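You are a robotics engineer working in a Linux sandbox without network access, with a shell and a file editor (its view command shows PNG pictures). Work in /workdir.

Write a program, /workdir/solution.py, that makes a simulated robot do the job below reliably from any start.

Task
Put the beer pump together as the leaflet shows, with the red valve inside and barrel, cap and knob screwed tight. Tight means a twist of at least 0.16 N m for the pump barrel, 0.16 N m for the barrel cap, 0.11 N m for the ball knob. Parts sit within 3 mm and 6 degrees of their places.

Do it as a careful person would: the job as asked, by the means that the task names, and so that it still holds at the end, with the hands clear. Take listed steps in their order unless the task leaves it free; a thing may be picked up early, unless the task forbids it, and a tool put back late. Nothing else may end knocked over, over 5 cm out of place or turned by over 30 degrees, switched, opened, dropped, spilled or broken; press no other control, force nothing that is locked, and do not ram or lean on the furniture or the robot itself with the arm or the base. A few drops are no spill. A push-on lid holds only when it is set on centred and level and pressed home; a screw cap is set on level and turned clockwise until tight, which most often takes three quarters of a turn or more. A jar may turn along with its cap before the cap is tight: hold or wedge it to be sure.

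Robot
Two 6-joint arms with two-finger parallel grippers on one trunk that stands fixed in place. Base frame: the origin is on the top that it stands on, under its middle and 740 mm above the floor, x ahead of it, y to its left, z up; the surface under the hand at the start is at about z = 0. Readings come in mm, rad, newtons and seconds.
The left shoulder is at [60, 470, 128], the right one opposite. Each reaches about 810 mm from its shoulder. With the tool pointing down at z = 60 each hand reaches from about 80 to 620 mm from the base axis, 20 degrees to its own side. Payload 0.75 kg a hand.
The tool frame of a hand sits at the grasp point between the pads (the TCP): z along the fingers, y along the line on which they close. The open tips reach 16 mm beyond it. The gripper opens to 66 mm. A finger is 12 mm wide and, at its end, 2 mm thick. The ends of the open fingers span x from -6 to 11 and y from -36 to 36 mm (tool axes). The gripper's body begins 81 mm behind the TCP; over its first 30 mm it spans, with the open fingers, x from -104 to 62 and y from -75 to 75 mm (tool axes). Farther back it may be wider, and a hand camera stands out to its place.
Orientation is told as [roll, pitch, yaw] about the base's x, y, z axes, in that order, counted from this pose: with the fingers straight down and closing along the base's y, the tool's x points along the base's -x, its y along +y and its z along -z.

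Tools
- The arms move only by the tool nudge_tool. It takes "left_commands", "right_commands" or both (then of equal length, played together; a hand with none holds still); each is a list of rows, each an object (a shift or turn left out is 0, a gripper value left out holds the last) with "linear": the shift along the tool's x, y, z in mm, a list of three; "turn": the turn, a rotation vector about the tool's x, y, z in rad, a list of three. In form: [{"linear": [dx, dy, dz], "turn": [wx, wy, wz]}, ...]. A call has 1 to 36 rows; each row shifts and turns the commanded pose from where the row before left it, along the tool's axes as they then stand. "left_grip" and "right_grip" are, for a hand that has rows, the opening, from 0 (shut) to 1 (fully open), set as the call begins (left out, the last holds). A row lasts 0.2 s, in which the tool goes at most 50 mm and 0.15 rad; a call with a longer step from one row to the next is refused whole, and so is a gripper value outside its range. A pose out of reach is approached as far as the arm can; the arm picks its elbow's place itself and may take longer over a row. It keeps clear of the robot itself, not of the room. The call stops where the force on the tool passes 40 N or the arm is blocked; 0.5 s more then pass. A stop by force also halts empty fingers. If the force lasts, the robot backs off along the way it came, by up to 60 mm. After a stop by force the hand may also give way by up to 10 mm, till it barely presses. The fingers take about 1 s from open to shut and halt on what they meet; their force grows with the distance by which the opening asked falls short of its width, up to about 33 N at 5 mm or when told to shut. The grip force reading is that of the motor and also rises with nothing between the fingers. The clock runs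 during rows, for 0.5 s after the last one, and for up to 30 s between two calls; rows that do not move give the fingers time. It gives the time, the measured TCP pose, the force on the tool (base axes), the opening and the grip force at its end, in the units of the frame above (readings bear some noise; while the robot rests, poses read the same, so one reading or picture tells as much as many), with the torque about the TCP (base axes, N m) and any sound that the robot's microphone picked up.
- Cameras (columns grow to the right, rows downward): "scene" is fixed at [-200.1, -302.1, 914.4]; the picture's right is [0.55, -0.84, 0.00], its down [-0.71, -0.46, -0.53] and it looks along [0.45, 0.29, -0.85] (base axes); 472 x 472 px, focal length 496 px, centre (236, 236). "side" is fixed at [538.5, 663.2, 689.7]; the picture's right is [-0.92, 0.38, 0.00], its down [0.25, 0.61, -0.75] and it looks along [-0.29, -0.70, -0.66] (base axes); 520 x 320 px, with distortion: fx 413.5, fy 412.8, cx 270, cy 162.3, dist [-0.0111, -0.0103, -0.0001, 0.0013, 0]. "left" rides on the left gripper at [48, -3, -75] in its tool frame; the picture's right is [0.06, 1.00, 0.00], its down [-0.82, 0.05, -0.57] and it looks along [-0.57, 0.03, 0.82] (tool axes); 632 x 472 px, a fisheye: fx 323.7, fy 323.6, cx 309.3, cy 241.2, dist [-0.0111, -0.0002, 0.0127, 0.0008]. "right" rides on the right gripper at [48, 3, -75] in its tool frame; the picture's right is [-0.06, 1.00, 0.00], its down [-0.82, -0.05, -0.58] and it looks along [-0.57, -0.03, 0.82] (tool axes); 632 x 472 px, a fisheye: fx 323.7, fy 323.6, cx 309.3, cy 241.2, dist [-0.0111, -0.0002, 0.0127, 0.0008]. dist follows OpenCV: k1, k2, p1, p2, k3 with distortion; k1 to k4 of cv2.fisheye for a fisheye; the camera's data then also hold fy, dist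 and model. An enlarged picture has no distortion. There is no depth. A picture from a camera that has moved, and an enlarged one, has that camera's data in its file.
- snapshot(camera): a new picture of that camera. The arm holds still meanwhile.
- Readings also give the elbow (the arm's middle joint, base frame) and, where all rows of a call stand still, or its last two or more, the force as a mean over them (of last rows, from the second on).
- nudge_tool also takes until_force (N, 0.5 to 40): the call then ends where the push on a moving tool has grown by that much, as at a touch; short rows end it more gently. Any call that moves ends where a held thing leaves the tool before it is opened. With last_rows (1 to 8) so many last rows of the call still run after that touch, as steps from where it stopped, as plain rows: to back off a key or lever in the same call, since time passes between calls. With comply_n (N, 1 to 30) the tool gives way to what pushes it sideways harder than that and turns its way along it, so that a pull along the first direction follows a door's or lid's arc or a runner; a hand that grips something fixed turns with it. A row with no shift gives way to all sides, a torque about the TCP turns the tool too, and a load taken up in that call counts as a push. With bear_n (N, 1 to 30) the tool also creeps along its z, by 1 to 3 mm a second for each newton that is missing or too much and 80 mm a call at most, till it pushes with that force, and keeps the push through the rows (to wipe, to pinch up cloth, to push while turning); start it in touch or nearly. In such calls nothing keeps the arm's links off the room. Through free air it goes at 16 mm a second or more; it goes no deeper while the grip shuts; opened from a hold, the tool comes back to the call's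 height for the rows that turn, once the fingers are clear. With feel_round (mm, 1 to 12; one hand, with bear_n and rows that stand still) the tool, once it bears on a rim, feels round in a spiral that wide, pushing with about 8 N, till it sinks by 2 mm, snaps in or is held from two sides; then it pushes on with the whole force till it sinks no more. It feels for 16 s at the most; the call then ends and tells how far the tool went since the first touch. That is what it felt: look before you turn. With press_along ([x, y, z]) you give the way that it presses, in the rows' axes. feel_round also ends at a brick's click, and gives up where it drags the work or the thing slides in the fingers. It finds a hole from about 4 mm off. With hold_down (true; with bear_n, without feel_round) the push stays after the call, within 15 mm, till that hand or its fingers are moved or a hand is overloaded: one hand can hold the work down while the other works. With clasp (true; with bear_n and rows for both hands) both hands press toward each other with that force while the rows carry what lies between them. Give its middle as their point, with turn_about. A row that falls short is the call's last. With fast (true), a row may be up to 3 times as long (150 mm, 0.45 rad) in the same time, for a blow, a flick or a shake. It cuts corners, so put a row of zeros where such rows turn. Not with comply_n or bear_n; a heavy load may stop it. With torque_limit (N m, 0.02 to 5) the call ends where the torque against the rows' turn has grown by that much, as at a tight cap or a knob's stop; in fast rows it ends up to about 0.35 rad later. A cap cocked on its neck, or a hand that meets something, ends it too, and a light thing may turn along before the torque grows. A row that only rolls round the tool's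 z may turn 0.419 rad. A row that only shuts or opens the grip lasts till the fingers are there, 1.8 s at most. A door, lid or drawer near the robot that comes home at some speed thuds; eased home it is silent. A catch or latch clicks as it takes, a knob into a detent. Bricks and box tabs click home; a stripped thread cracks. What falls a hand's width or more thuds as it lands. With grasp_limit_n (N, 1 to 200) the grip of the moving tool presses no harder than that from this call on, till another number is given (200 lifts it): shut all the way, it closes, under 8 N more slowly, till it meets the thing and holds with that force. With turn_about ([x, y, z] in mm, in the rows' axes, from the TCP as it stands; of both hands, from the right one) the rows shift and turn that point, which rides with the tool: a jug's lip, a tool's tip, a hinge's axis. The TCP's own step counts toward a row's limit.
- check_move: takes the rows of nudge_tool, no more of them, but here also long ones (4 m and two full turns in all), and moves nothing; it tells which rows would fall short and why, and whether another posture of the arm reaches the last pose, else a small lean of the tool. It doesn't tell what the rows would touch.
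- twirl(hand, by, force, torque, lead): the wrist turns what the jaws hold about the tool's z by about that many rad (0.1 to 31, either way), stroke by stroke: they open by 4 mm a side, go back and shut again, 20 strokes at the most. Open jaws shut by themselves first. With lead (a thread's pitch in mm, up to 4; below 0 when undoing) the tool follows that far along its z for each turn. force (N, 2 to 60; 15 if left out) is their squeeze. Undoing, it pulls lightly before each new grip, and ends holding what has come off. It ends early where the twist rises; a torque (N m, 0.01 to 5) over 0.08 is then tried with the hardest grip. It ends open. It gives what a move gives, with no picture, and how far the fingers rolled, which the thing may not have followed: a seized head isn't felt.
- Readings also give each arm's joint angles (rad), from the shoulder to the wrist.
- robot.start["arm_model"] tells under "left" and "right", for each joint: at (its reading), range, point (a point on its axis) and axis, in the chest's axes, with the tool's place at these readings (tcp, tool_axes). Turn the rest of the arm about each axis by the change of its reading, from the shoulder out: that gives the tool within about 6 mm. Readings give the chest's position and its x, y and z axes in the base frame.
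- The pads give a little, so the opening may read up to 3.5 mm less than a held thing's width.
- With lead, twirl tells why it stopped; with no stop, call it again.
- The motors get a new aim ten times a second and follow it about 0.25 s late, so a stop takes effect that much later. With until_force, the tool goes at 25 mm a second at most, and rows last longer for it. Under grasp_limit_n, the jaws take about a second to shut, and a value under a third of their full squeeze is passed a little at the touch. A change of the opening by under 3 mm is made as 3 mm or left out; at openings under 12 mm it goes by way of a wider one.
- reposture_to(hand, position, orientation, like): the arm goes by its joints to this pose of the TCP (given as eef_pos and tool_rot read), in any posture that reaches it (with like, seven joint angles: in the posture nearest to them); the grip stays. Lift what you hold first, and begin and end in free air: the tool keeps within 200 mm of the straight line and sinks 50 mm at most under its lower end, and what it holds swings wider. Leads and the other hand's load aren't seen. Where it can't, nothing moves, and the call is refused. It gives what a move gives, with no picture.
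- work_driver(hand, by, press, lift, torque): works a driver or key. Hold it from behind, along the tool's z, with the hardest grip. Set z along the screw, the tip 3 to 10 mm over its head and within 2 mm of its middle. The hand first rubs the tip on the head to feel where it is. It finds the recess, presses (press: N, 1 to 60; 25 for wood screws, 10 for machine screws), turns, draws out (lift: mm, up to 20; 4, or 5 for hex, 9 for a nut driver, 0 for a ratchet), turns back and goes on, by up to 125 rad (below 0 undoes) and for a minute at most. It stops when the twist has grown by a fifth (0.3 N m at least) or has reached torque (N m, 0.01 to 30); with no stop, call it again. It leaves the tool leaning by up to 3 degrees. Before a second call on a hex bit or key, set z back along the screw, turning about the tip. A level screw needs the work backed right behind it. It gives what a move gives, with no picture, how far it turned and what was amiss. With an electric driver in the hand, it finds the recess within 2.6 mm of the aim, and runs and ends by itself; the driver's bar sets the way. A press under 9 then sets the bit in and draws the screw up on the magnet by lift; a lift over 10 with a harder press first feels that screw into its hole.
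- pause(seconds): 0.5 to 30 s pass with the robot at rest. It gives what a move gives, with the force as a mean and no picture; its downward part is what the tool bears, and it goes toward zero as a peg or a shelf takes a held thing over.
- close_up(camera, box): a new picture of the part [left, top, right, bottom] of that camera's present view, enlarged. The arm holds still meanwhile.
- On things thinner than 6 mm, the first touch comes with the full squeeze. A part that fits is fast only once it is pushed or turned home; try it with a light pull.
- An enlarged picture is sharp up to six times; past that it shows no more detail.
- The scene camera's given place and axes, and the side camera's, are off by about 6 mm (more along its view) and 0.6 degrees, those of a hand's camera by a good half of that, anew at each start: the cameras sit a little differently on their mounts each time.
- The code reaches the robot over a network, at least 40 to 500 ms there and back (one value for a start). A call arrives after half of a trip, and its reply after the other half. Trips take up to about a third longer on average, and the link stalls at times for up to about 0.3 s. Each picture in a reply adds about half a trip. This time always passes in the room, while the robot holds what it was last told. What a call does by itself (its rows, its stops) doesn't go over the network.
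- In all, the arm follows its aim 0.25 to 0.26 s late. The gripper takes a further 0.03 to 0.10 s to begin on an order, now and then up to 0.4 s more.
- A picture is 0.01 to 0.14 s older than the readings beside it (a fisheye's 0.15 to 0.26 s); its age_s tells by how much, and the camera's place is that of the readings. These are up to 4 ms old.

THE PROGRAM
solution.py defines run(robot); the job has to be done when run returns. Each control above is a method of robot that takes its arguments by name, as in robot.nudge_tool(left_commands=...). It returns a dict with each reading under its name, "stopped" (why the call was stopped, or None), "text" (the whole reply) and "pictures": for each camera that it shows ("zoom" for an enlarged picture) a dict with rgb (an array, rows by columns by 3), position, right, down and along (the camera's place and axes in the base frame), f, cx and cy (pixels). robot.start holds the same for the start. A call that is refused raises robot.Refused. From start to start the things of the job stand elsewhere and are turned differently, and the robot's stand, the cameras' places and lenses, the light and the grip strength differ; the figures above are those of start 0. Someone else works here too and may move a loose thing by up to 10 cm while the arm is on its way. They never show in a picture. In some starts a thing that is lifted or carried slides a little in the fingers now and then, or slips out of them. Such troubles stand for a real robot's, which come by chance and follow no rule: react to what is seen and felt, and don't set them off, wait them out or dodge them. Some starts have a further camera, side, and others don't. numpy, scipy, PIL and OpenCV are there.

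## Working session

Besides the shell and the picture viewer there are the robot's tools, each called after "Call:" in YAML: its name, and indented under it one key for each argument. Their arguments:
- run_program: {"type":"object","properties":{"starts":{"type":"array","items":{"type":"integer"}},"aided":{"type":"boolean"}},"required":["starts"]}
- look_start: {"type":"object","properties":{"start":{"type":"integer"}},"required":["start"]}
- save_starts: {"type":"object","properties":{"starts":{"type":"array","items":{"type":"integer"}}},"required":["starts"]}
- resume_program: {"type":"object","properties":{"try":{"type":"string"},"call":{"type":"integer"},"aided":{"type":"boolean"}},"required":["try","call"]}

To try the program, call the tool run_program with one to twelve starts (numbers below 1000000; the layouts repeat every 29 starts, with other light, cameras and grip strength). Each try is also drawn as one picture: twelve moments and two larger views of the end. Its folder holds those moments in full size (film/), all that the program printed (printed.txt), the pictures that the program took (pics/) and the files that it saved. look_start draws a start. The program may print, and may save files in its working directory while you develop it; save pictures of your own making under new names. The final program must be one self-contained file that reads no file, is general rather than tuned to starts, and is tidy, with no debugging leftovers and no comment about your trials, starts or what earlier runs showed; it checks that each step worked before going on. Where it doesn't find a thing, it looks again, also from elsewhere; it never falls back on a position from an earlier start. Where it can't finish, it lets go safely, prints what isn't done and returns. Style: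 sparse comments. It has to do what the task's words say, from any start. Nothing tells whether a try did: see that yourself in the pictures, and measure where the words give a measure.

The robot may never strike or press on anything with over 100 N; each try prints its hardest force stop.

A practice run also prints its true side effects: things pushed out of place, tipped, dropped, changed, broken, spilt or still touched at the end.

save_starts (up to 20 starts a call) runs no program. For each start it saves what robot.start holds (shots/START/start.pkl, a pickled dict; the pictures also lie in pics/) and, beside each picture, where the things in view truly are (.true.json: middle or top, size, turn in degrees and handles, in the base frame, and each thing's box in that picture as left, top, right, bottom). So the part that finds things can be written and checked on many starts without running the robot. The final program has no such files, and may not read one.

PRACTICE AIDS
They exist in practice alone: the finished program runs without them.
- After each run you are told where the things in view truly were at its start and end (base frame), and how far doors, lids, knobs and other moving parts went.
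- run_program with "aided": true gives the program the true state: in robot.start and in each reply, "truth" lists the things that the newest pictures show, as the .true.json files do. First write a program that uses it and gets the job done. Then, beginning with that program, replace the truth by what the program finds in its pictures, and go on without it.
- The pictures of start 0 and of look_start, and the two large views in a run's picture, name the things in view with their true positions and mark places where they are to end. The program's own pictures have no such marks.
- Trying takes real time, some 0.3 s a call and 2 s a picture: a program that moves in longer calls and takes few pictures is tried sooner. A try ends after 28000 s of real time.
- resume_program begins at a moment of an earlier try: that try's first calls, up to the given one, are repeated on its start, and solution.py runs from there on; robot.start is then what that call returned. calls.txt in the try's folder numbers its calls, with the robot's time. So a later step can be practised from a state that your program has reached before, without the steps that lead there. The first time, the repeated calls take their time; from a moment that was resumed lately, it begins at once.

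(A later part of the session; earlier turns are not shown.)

```bash
cd /workdir && ls -la . src old old/src1 exp && wc -l src/*.py && cat build.sh && cat src/a_kin.py src/b_fit.py
```

```text
.:
total 124
drwxr-xr-x 11 agent agent  4096 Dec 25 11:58 .
drwxr-xr-x 22 root  root   4096 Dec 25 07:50 ..
drwxr-xr-x  2 agent agent  4096 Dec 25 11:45 __pycache__
-rwxr-xr-x  1 agent agent    91 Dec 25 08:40 build.sh
-rw-r--r--  1 agent agent  3310 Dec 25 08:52 dev.py
drwxr-xr-x  2 agent agent  4096 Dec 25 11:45 exp
drwxr-xr-x  3 agent agent  4096 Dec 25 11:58 old
drwxr-xr-x  2 agent agent  4096 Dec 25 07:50 pics
drwxr-xr-x 34 agent agent  4096 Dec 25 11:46 runs
-rw-r--r--  1 agent agent   553 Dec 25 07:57 sheet.py
drwxr-xr-x 31 agent agent  4096 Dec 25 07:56 shots
-rw-r--r--  1 agent agent   682 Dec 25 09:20 show.py
-rw-r--r--  1 agent agent 63837 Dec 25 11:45 solution.py
drwxr-xr-x  2 agent agent  4096 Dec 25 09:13 src
drwxr-xr-x  3 agent agent  4096 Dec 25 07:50 start0
drwxr-xr-x  2 agent agent  4096 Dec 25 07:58 v

exp:
total 300
drwxr-xr-x  2 agent agent   4096 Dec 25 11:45 .
drwxr-xr-x 11 agent agent   4096 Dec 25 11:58 ..
-rw-r--r--  1 agent agent   5564 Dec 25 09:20 aid.py
-rw-r--r--  1 agent agent   3466 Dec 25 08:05 base.py
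-rw-r--r--  1 agent agent 154178 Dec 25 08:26 cal1.pkl
-rw-r--r--  1 agent agent  12264 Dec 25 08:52 cal9.pkl
-rw-r--r--  1 agent agent  17140 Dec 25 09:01 cal_010_start0.pkl
-rw-r--r--  1 agent agent  17140 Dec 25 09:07 cal_011_start0.pkl
-rw-r--r--  1 agent agent   1077 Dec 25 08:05 e1.py
-rw-r--r--  1 agent agent   1311 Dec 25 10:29 e10.py
-rw-r--r--  1 agent agent   1122 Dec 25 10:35 e11.py
-rw-r--r--  1 agent agent   1519 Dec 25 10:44 e12.py
-rw-r--r--  1 agent agent   1622 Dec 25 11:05 e13.py
-rw-r--r--  1 agent agent   1097 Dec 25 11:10 e14.py
-rw-r--r--  1 agent agent   1377 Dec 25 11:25 e15.py
-rw-r--r--  1 agent agent    891 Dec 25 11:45 e16.py
-rw-r--r--  1 agent agent   1987 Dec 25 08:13 e2.py
-rw-r--r--  1 agent agent   1245 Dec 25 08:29 e3.py
-rw-r--r--  1 agent agent   1829 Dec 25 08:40 e4.py
-rw-r--r--  1 agent agent   1031 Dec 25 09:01 e5.py
-rw-r--r--  1 agent agent   1232 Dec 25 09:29 e6.py
-rw-r--r--  1 agent agent   1117 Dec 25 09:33 e7.py
-rw-r--r--  1 agent agent   1742 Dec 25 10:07 e8.py
-rw-r--r--  1 agent agent   1848 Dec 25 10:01 e9.py
-rw-r--r--  1 agent agent    778 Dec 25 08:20 shapes0.py
-rw-r--r--  1 agent agent   1444 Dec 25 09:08 shapes1.py
-rw-r--r--  1 agent agent   3542 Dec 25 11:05 w.py

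old:
total 16
drwxr-xr-x  3 agent agent 4096 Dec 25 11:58 .
drwxr-xr-x 11 agent agent 4096 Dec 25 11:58 ..
-rw-r--r--  1 agent agent 3310 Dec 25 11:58 dev1.py
drwxr-xr-x  2 agent agent 4096 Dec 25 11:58 src1

old/src1:
total 76
drwxr-xr-x 2 agent agent  4096 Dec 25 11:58 .
drwxr-xr-x 3 agent agent  4096 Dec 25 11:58 ..
-rw-r--r-- 1 agent agent  5097 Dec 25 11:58 a_kin.py
-rw-r--r-- 1 agent agent 13783 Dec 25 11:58 b_fit.py
-rw-r--r-- 1 agent agent  4364 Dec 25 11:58 c_shapes.py
-rw-r--r-- 1 agent agent 16574 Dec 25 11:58 d_arm.py
-rw-r--r-- 1 agent agent  3818 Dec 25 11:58 e_world.py
-rw-r--r-- 1 agent agent 10204 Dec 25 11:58 g_handling.py

src:
total 76
drwxr-xr-x  2 agent agent  4096 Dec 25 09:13 .
drwxr-xr-x 11 agent agent  4096 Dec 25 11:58 ..
-rw-r--r--  1 agent agent  5570 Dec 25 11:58 a_kin.py
-rw-r--r--  1 agent agent 14703 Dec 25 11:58 b_fit.py
-rw-r--r--  1 agent agent  6542 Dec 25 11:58 c_shapes.py
-rw-r--r--  1 agent agent 16574 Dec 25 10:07 d_arm.py
-rw-r--r--  1 agent agent  3818 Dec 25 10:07 e_world.py
-rw-r--r--  1 agent agent 10204 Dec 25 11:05 g_handling.py
  180 src/a_kin.py
  303 src/b_fit.py
  131 src/c_shapes.py
  367 src/d_arm.py
   81 src/e_world.py
  208 src/g_handling.py
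 1270 total
#!/bin/bash
cd /workdir; cat src/*.py "$@" > solution.py; python -m py_compile solution.py
"""Assembles the beer pump: valve, barrel, plunger, cap and knob, in the leaflet's order."""
import copy
from collections import namedtuple
from functools import cached_property

import cv2
import numpy as np
from scipy.optimize import least_squares
from scipy.spatial import ConvexHull
from scipy.spatial.transform import Rotation


class Trouble(Exception):
    """A step didn't work out; the caller may look again and retry."""


# ---------------------------------------------------------------- geometry

UP = np.array([0.0, 0.0, 1.0])
DOWNWARD = np.diag([-1.0, 1.0, -1.0])
ALL_ROUND = np.arange(24) * np.pi / 12


def vec(*a):
    return np.array(a, float)


def norm(v):
    return float(np.linalg.norm(v))


def unit(v):
    v = np.asarray(v, float)
    return v / (np.linalg.norm(v, axis=-1, keepdims=True) + 1e-12)


def rot(v):
    return cv2.Rodrigues(np.asarray(v, float))[0]


def rotvec(R):
    return Rotation.from_matrix(R).as_rotvec()


def heading(a):
    return vec(np.cos(a), np.sin(a), 0.0)


def bearing(v):
    return float(np.arctan2(v[1], v[0]))


def wrap(a):
    return (a + np.pi) % (2 * np.pi) - np.pi


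def angle(a, b):
    return float(np.arccos(np.clip(unit(a) @ unit(b), -1, 1)))


def swing(a, b):
    """The smallest rotation that takes direction a to direction b."""
    a, b = unit(a), unit(b)
    c = np.cross(a, b)
    if norm(c) < 1e-9 and a @ b < 0:
        return rot(np.pi * unit(np.cross(a, vec(1, 0, 0) if abs(a[2]) > 0.5 else UP)))
    return rot(unit(c) * np.arctan2(norm(c), a @ b))


class Pose:
    def __init__(self, p=(0, 0, 0), R=None):
        self.p = np.array(p, float)
        self.R = np.eye(3) if R is None else np.array(R, float)

    def __matmul__(self, o):
        return Pose(self.p + self.R @ o.p, self.R @ o.R)

    def __call__(self, x):
        return np.asarray(x, float) @ self.R.T + self.p

    def inv(self):
        return Pose(-self.R.T @ self.p, self.R.T)

    def moved(self, d):
        return Pose(self.p + d, self.R)

    def at(self, height):
        return self.p + height * self.R[:, 2]

    @property
    def z(self):
        return self.R[:, 2]


def nudged(pose, d):
    return Pose(pose.p + d[:3], rot(d[3:]) @ pose.R)


def offset(pose, base):
    return np.r_[pose.p - base.p, rotvec(pose.R @ base.R.T)]


def spun(pose, turns):
    return [Pose(pose.p, pose.R @ rot(UP * a)) for a in turns]


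def segment_distance(X, a, b):
    t = np.clip((X - a) @ (b - a) / ((b - a) @ (b - a)), 0, 1)
    return np.linalg.norm(X - a - t[..., None] * (b - a), axis=-1)


def tool_axes(yaw, lean=0.0):
    """Fingers down, the camera looking toward yaw; lean tips the fingers toward yaw as well."""
    return rot(UP * yaw) @ rot([0, -lean, 0]) @ DOWNWARD


# ---------------------------------------------------------------- an arm's joints

SIDE = {"left": 1.0, "right": -1.0}
UPPER, FORE, HAND, CRANK = 305.85, 300.0, 199.7, 0.1958
Q_LOW = vec(-3.05, -1.81, 0.04, -3.05, 0.25, -3.05)
Q_HIGH = vec(3.05, 1.22, 3.10, 3.05, 2.19, 3.05)


def shoulder(hand):
    return vec(60.0, 470.0 * SIDE[hand], 128.0)


def about(axis, a):
    R = np.zeros(np.shape(a) + (3, 3))
    i, j = (axis + 1) % 3, (axis + 2) % 3
    R[..., axis, axis] = 1
    R[..., i, i] = R[..., j, j] = np.cos(a)
    R[..., j, i] = np.sin(a)
    R[..., i, j] = -np.sin(a)
    return R


def chain(hand, q):
    """For one posture or many: the tool's place and axes, the elbow, the wrist and the joints' axes."""
    s = -SIDE[hand]
    R0 = about(2, s * q[..., 0])
    elbow = shoulder(hand) + UPPER * (R0 @ about(1, q[..., 1] + CRANK))[..., 2]
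    R1 = R0 @ about(1, q[..., 1] + q[..., 2]) @ about(2, s * q[..., 3])
    wrist = elbow + FORE * R1[..., 2]
    R = R1 @ about(1, q[..., 4]) @ about(2, s * q[..., 5])
    axes = np.stack([s * R0[..., 2], R0[..., 1], R0[..., 1], s * R1[..., 2], R1[..., 1], s * R[..., 2]], -2)
    return wrist + HAND * R[..., 2], R, elbow, wrist, axes


def forward(hand, q):
    return Pose(*chain(hand, np.asarray(q, float))[:2])


def gravity(hand, q, load=0.0):
    """Roughly the torque about each joint (N m) of the arm's weight and of a load on the TCP (N)."""
    p, R, elbow, wrist, axes = chain(hand, q)
    masses = ((1.0, elbow, 2), (0.9, wrist, 3), (0.7, p + R @ vec(-15, 0, -100), 6), (load / 9.81, p, 6))
    origins = np.stack([p * 0 + shoulder(hand)] * 2 + [elbow] + [wrist] * 3, -2)
    return sum(-9.81e-3 * m * np.cross(axes, x[..., None, :] - origins)[..., 2] * (np.arange(6) < n)
               for m, x, n in masses)


def inverse(hand, p, R, flipped=False):
    """The elbow-up posture for one pose or many; NaN where the arm is too short."""
    s, f = -SIDE[hand], -1 if flipped else 1
    x, y, z = np.moveaxis(p - HAND * R[..., 2] - shoulder(hand), -1, 0)
    d = np.sqrt(x * x + y * y + z * z)
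    d = np.where((d > 100) & (d < UPPER + FORE - 0.2), d, np.nan)
    head, dip = np.arctan2(y, x), np.arctan2(np.hypot(x, y), z)
    a = dip - np.arccos((UPPER ** 2 + d * d - FORE ** 2) / (2 * UPPER * d))
    b = dip + np.arccos((FORE ** 2 + d * d - UPPER ** 2) / (2 * FORE * d))
    M = about(1, -b) @ about(2, -head) @ R
    return np.stack([s * head, a - CRANK, b - a + CRANK, s * np.arctan2(f * M[..., 1, 2], f * M[..., 0, 2]),
                     f * np.arccos(np.clip(M[..., 2, 2], -1, 1)), s * np.arctan2(f * M[..., 2, 1], -f * M[..., 2, 0])], -1)


def leeway(q):
    """How far a posture is from the joints' limits and from a stretched elbow (rad)."""
    return np.nan_to_num(np.minimum(np.minimum(q - Q_LOW, Q_HIGH - q).min(-1), (q[..., 2] - 0.33) / 2), nan=-1.0)


# ---------------------------------------------------------------- pictures

class View:
    """A picture with its lens; `at` is the camera's pose in the frame that things are fitted in."""

    def __init__(self, pic, at=None):
        self.rgb = pic["rgb"]
        self.h, self.w = self.rgb.shape[:2]
        self.f = float(pic["f"])
        self.scale = vec(self.f, pic.get("fy", self.f))
        self.centre = vec(pic["cx"], pic["cy"]) - 0.5
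        self.model, self.dist = pic.get("model"), pic.get("dist")
        self.told = Pose(pic["position"], rot(rotvec(np.c_[pic["right"], pic["down"], pic["along"]])))
        self.at = at or self.told
        # For every fourth pixel, how far off the nearest thing is that stands in the way.
        self.front = np.full((self.h // 4 + 2, self.w // 4 + 2), np.inf)

    def project(self, X):
        x = (np.asarray(X, float) - self.at.p) @ self.at.R
        if self.model != "fisheye":
            return x[..., :2] / np.maximum(x[..., 2:], 1.0) * self.scale + self.centre
        r = np.hypot(x[..., 0], x[..., 1]) + 1e-9
        t = np.minimum(np.arctan2(r, x[..., 2]), 1.6)
        return x[..., :2] * (t * self.bulge(t) / r)[..., None] * self.scale + self.centre

    def bulge(self, t):
        s, k = t * t, self.dist
        return 1 + s * (k[0] + s * (k[1] + s * (k[2] + s * k[3])))

    def ray(self, px):
        u = (np.asarray(px, float) - self.centre) / self.scale
        if self.model != "fisheye":
            return unit(np.concatenate([u, np.ones_like(u[..., :1])], -1)) @ self.at.R.T
        d = t = np.linalg.norm(u, axis=-1, keepdims=True) + 1e-9
        for _ in range(5):
            t = d / self.bulge(t)
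        return np.concatenate([u * np.sin(t) / d, np.cos(t)], -1) @ self.at.R.T

    def on_level(self, px, z):
        d = self.ray(px)
        return self.at.p + d * (z - self.at.p[2]) / np.minimum(d[..., 2:], -1e-3)

    def behind(self, balls=(), hulls=()):
        """The same view with these balls and convex things standing in it."""
        rays = self.ray(4.0 * np.moveaxis(np.indices(self.front.shape)[::-1], 0, -1))
        front = np.where(rays @ self.at.z > 0.5, self.front, 0.0)
        for ball in balls:
            to = ball[:3] - self.at.p
            along = rays @ to
            gap = ball[3] ** 2 - to @ to + along ** 2
            hit = (gap > 0) & (along > 0)
            front[hit] = np.minimum(front[hit], along[hit] - np.sqrt(gap[hit]))
        for corners in hulls:
            faces = ConvexHull(corners).equations
            slope = rays @ faces[:, :3].T + 1e-12
            t = -(faces[:, :3] @ self.at.p + faces[:, 3]) / slope
            enter, leave = np.where(slope < 0, t, -np.inf).max(-1), np.where(slope > 0, t, np.inf).min(-1)
            front = np.where((enter < leave) & (leave > 0), np.minimum(front, enter), front)
        out = copy.copy(self)
        out.front = front
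        return out

    def shows(self, px, distance=1e4):
        ok = (px[..., 0] >= 3) & (px[..., 0] < self.w - 4) & (px[..., 1] >= 3) & (px[..., 1] < self.h - 4)
        i = np.where(ok[..., None], np.round(px / 4), 0).astype(int)
        return ok & (self.front[i[..., 1], i[..., 0]] > distance)

    def sees(self, X):
        return self.shows(self.project(X), np.linalg.norm(X - self.at.p, axis=-1))

    @cached_property
    def smooth(self):
        return cv2.GaussianBlur(self.rgb.astype(np.float32), (0, 0), 0.9)

    @cached_property
    def tones(self):
        """Per pixel: darkness, redness against greenness, and paleness."""
        r, g, b = np.moveaxis(self.smooth, 2, 0)
        grey = (r + g + b) / 3
        return np.dstack([-grey, (r - g) * 1.5, (b - 0.6 * r) * 1.8]) / (float(np.percentile(grey, 80)) + 10)


def sample(img, px):
    px = np.asarray(px, np.float32)
    flat = px.reshape(-1, 2)
    flat = np.concatenate([flat, np.zeros((500 - len(flat) % 500, 2), np.float32)]).reshape(-1, 500, 2)
    out = cv2.remap(img, flat, None, cv2.INTER_LINEAR, borderMode=cv2.BORDER_REPLICATE)
    return out.reshape((-1,) + img.shape[2:])[:px.size // 2].reshape(px.shape[:-1] + img.shape[2:])


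# ---------------------------------------------------------------- shapes and their edges

AIR, PLAIN, WHITE, RED, GREEN, BLACK, SHADE = range(7)


class Shape:
    """A solid made of turned pieces, rods, balls and rounded bars; its edge points lie `grain` apart."""

    def __init__(self, grain=2.5):
        self.solids, self.rings, self.rods, self.balls = [], [], [], []
        self.grain, self.floor = grain, -1.0

    def turned(self, stuff, outline, bore=0.0, rings=None, sides=True):
        o = np.array(outline, float)
        zs = o[:, 1] + 1e-4 * np.arange(len(o))

        def inside(X, e):
            r, z = np.hypot(X[..., 0], X[..., 1]), X[..., 2]
            reach = np.minimum(np.interp(z - e, zs, o[:, 0]), np.interp(z + e, zs, o[:, 0]))
            return (z > zs[0] + e) & (z < zs[-1] - e) & (r < reach - e) & (r > (bore + e if bore else -1))
        wide = o[:, 0].max()
        self.solids.append((stuff, inside, vec(-wide, -wide, zs[0]), vec(wide, wide, zs[-1])))
        self.rings += [(r, z * UP, False) for r, z in (o if rings is None else o[list(rings)])]
        if sides:
            self.rods += [(a[1] * UP, b[1] * UP, a[0], b[0]) for a, b in zip(o, o[1:]) if b[1] - a[1] > 2.5]
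        return self

    def crease(self, *rings):
        self.rings += [(r, z * UP, True) for r, z in rings]
        return self

    def rod(self, stuff, a, b, ra, rb, edges=True):
        a, b = vec(*a), vec(*b)

        def inside(X, e):
            t = np.clip((X - a) @ (b - a) / ((b - a) @ (b - a)), 0, 1)
            return np.linalg.norm(X - a - t[..., None] * (b - a), axis=-1) < ra + (rb - ra) * t - e
        self.solids.append((stuff, inside, np.minimum(a - ra, b - rb), np.maximum(a + ra, b + rb)))
        if edges:
            self.rods.append((a, b, ra, rb))
        return self

    def ball(self, stuff, c, r):
        c = vec(*c)
        self.solids.append((stuff, lambda X, e: np.linalg.norm(X - c, axis=-1) < r - e, c - r, c + r))
        self.balls.append((c, r))
        return self

    def bar(self, stuff, c, half, r):
        c, core = vec(*c), vec(*half) - r
        self.solids.append((stuff, lambda X, e: np.linalg.norm(np.maximum(np.abs(X - c) - core, 0), axis=-1) < r - e,
                            c - half, c + half))
        for k in range(3):
            for s in ((1, 1), (1, -1), (-1, 1), (-1, -1)):
                self.rods.append((c + core * np.insert(s, k, -1), c + core * np.insert(s, k, 1), r, r))
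        return self

    def joined(self, other, d):
        out = Shape(self.grain)
        out.solids = self.solids + [(stuff, lambda X, e, inside=inside: inside(X - d, e), low + d, high + d)
                                    for stuff, inside, low, high in other.solids]
        out.rings = self.rings + [(r, c + d, crease) for r, c, crease in other.rings]
        out.rods = self.rods + [(a + d, b + d, ra, rb) for a, b, ra, rb in other.rods]
        out.balls = self.balls + [(c + d, r) for c, r in other.balls]
        return out

    def above(self, floor):
        out = copy.copy(self)
        out.floor = floor
        return out

    def circle(self, r, c, F=np.eye(3)):
        a = np.linspace(0, 2 * np.pi, max(int(6.3 * r / self.grain), 12), endpoint=False)
        return c + np.c_[r * np.cos(a), r * np.sin(a), 0 * a] @ F.T, np.c_[-np.sin(a), np.cos(a), 0 * a] @ F.T

    def outline(self, eye):
        """Candidate edge points as seen from eye: places, tangents and whether each is a crease."""
        pieces = [(*self.circle(r, c), crease) for r, c, crease in self.rings]
        for a, b, ra, rb in self.rods:
            u, n = unit(b - a), max(int(norm(b - a) / self.grain), 2)
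            along = (eye - a) @ u
            out = eye - a - along * u
            c = (ra + (rb - ra) * along / norm(b - a)) / (norm(out) + 1e-6)
            for s in (1, -1) if abs(c) < 1 else ():
                w = c * unit(out) + s * np.sqrt(1 - c * c) * np.cross(u, unit(out))
                run = b - a + (rb - ra) * w
                pieces.append((a + ra * w + (np.arange(n)[:, None] + 0.5) / n * run, np.tile(unit(run), (n, 1)), False))
        for c, r in self.balls:
            k = min(r / norm(eye - c), 1.0)
            pieces.append((*self.circle(r * np.sqrt(1 - k * k), c + r * k * unit(eye - c), swing(UP, eye - c)), False))
        X, T, C = zip(*pieces)
        return np.concatenate(X), np.concatenate(T), np.repeat(C, [len(x) for x in X])

    def first_hit(self, X, toward, steps, e):
        stuff = np.zeros((len(X), len(steps)), np.uint8)
        slope = 1 / np.where(np.abs(toward) < 1e-9, 1e-9, toward)
        for s, inside, low, high in self.solids:
            a, b = (low - X) * slope, (high - X) * slope
            near, far = np.minimum(a, b).max(1), np.maximum(a, b).min(1)
            rows = np.nonzero(near < far)[0]
            i, k = np.nonzero((steps > near[rows, None]) & (steps < far[rows, None]))
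            hit = inside(X[rows[i]] + steps[k, None] * toward[rows[i]], e)
            stuff[rows[i[hit]], k[hit]] = s
        return stuff[np.arange(len(X)), np.argmax(stuff > 0, 1)]

    def edges(self, eye):
        """The visible edges: place, sideways direction, and the stuff on either side."""
        X, T, C = self.outline(eye)
        toward = unit(eye - X)
        far = np.r_[np.arange(240, 24, -4.0), np.arange(24, 4, -1.0), np.arange(4, -0.1, -0.5)]
        free = self.first_hit(X, toward, far, 0.2) == AIR
        i = np.nonzero(free & (np.abs((T * toward).sum(1)) < 0.97) & (X[:, 2] > self.floor))[0]
        N = unit(np.cross(T[i], toward[i]))
        plus, minus = (self.first_hit(X[i] + s * 0.6 * N, toward[i], np.r_[far, -far[-2::-1]], 0.0) for s in (1, -1))
        use = (plus != minus) | C[i]
        return X[i][use], N[use], plus[use], minus[use]


def contrast(plus, minus):
    """For each edge, the mix of tones that rises across it; all zero where the way isn't known."""
    out = np.zeros((len(plus), 3))
    top, s = np.maximum(plus, minus), np.where(plus > minus, 1.0, -1.0)
    for stuff, channel, sign in ((SHADE, 0, 1), (BLACK, 0, 1), (GREEN, 1, -1), (RED, 1, 1), (WHITE, 2, 1)):
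        m = (top == stuff) & (plus != minus)
        out[m, channel] = sign * s[m]
    return out


class Sight:
    """The edges of one shape in one view."""

    def __init__(self, view, shape, pose):
        self.view = view
        self.X, self.N, plus, minus = shape.edges(pose.inv()(view.at.p))
        self.mix = contrast(plus, minus)
        self.known = self.mix.any(1)
        self.worth = np.where(self.known, 1.0, 0.4)
        # A black edge doesn't show against the black robot, even if that is behind it.
        self.distance = np.where(np.maximum(plus, minus) == BLACK, 1e4, np.linalg.norm(pose(self.X) - view.at.p, axis=1))
        self.place(pose)

    def place(self, pose):
        self.px = self.view.project(pose(self.X))
        d = self.view.project(pose(self.X + 0.1 * self.N)) - self.px
        self.n = unit(d)
        self.seen = self.view.shows(self.px, self.distance)
        self.per_mm = 10 * float(np.median(np.linalg.norm(d[self.seen], axis=1))) if self.seen.any() else 1.0

    def strength(self, px, gap=1.0):
        """How well each edge shows if it lies at px (edges, places, 2)."""
        n = self.n[:, None] * gap
        d = sample(self.view.tones, px + n) - sample(self.view.tones, px - n)
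        s = np.where(self.known[:, None], (d * self.mix[:, None]).sum(2), 0.7 * np.linalg.norm(d, axis=2))
        return np.where(self.view.shows(px, self.distance[:, None]), s, 0)

    def best_shift(self, reach):
        """The shift in the picture, up to reach mm, that lays the edges best, and how well it does."""
        best, reach = np.zeros(2), reach * self.per_mm
        step = max(reach / 12, 1.0)
        while True:
            g = np.arange(-round(reach / step), round(reach / step) + 1) * step
            S = best + np.stack(np.meshgrid(g, g), -1).reshape(-1, 2)
            score = self.worth @ np.clip(self.strength(self.px[:, None] + S, step), -0.1, 0.3)
            best = S[np.argmax(score)]
            if step <= 1.5:
                return best, score.max()
            reach, step = 1.5 * step, max(step / 3, 1.0)

    def search(self, reach):
        """Each edge's offset along its normal, and the weight that it earns."""
        step = 0.5 if reach < 8 else 1.0
        t = np.arange(-np.ceil(reach) - 1, np.ceil(reach) + 1.1, step)
        s = self.strength(self.px[:, None] + t[None, :, None] * self.n[:, None])
        peak = (s[:, 1:-1] >= s[:, :-2]) & (s[:, 1:-1] > s[:, 2:])
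        k = np.argmax(np.where(peak, s[:, 1:-1], -1) * np.exp(-0.7 * (t[1:-1] / reach) ** 2), 1) + 1
        i = np.arange(len(k))
        a, b, c = s[i, k - 1], s[i, k], s[i, k + 1]
        off = t[k] + step * np.clip(0.5 * (a - c) / np.minimum(a - 2 * b + c, -1e-6), -0.5, 0.5)
        return off, np.clip((b - 0.025) / 0.06, 0, 1) * peak[i, k - 1] * self.seen


# info: about the pose's shift and turn; shown: the part of the edges that is in sight;
# share: the part of those that was found; score: their length, less some of those not found.
Fit = namedtuple("Fit", "pose info shown share score")


def fit(view, shape, pose, loose, shift=0.0, reach=3.0):
    """Lays the shape's edges on the picture's. loose: how far the pose may be off (shift, turn)."""
    hold, prior = np.diag(1 / np.square(loose)), pose
    for it, part in enumerate((None, 1, 1, 0.7, 0.5, 0.35, 0.25, 0.15, 0.1, 0.1)):
        if it in (0, 2, 6):
            s = Sight(view, shape, pose)
        s.place(pose)
        if s.seen.sum() < 8:
            return Fit(prior, np.zeros((6, 6)), 0.0, 0.0, 0.0)
        if part is None:
            off, w, r = s.n @ s.best_shift(shift)[0], s.seen * 1.0, 6.0
        else:
            r = max(reach * part * s.per_mm, 2.0)
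            off, w = s.search(r)
        J = np.stack([((view.project(nudged(pose, e * np.eye(6)[k])(s.X)) - s.px) * s.n).sum(1) / e
                      for k, e in enumerate((0.05, 0.05, 0.05, 5e-4, 5e-4, 5e-4))], 1)
        d, pull = np.zeros(6), -hold @ offset(pose, prior)
        for _ in range(5):
            k = w * s.worth / (1 + ((off - J @ d) / (0.35 * r)) ** 2) / (1.2 + 0.25 * r + 0.12 * s.per_mm) ** 2
            info = J.T @ (J * k[:, None])
            d = np.linalg.solve(info + hold, pull + J.T @ (k * off))
        pose = nudged(pose, d)
    total = s.worth @ s.seen
    good = s.worth @ ((w > 0.25) & (np.abs(off - J @ d) < 1.0 + 0.2 * s.per_mm))
    return Fit(pose, info, total / s.worth.sum(), good / total, (good - 0.5 * (total - good)) * shape.grain)
```

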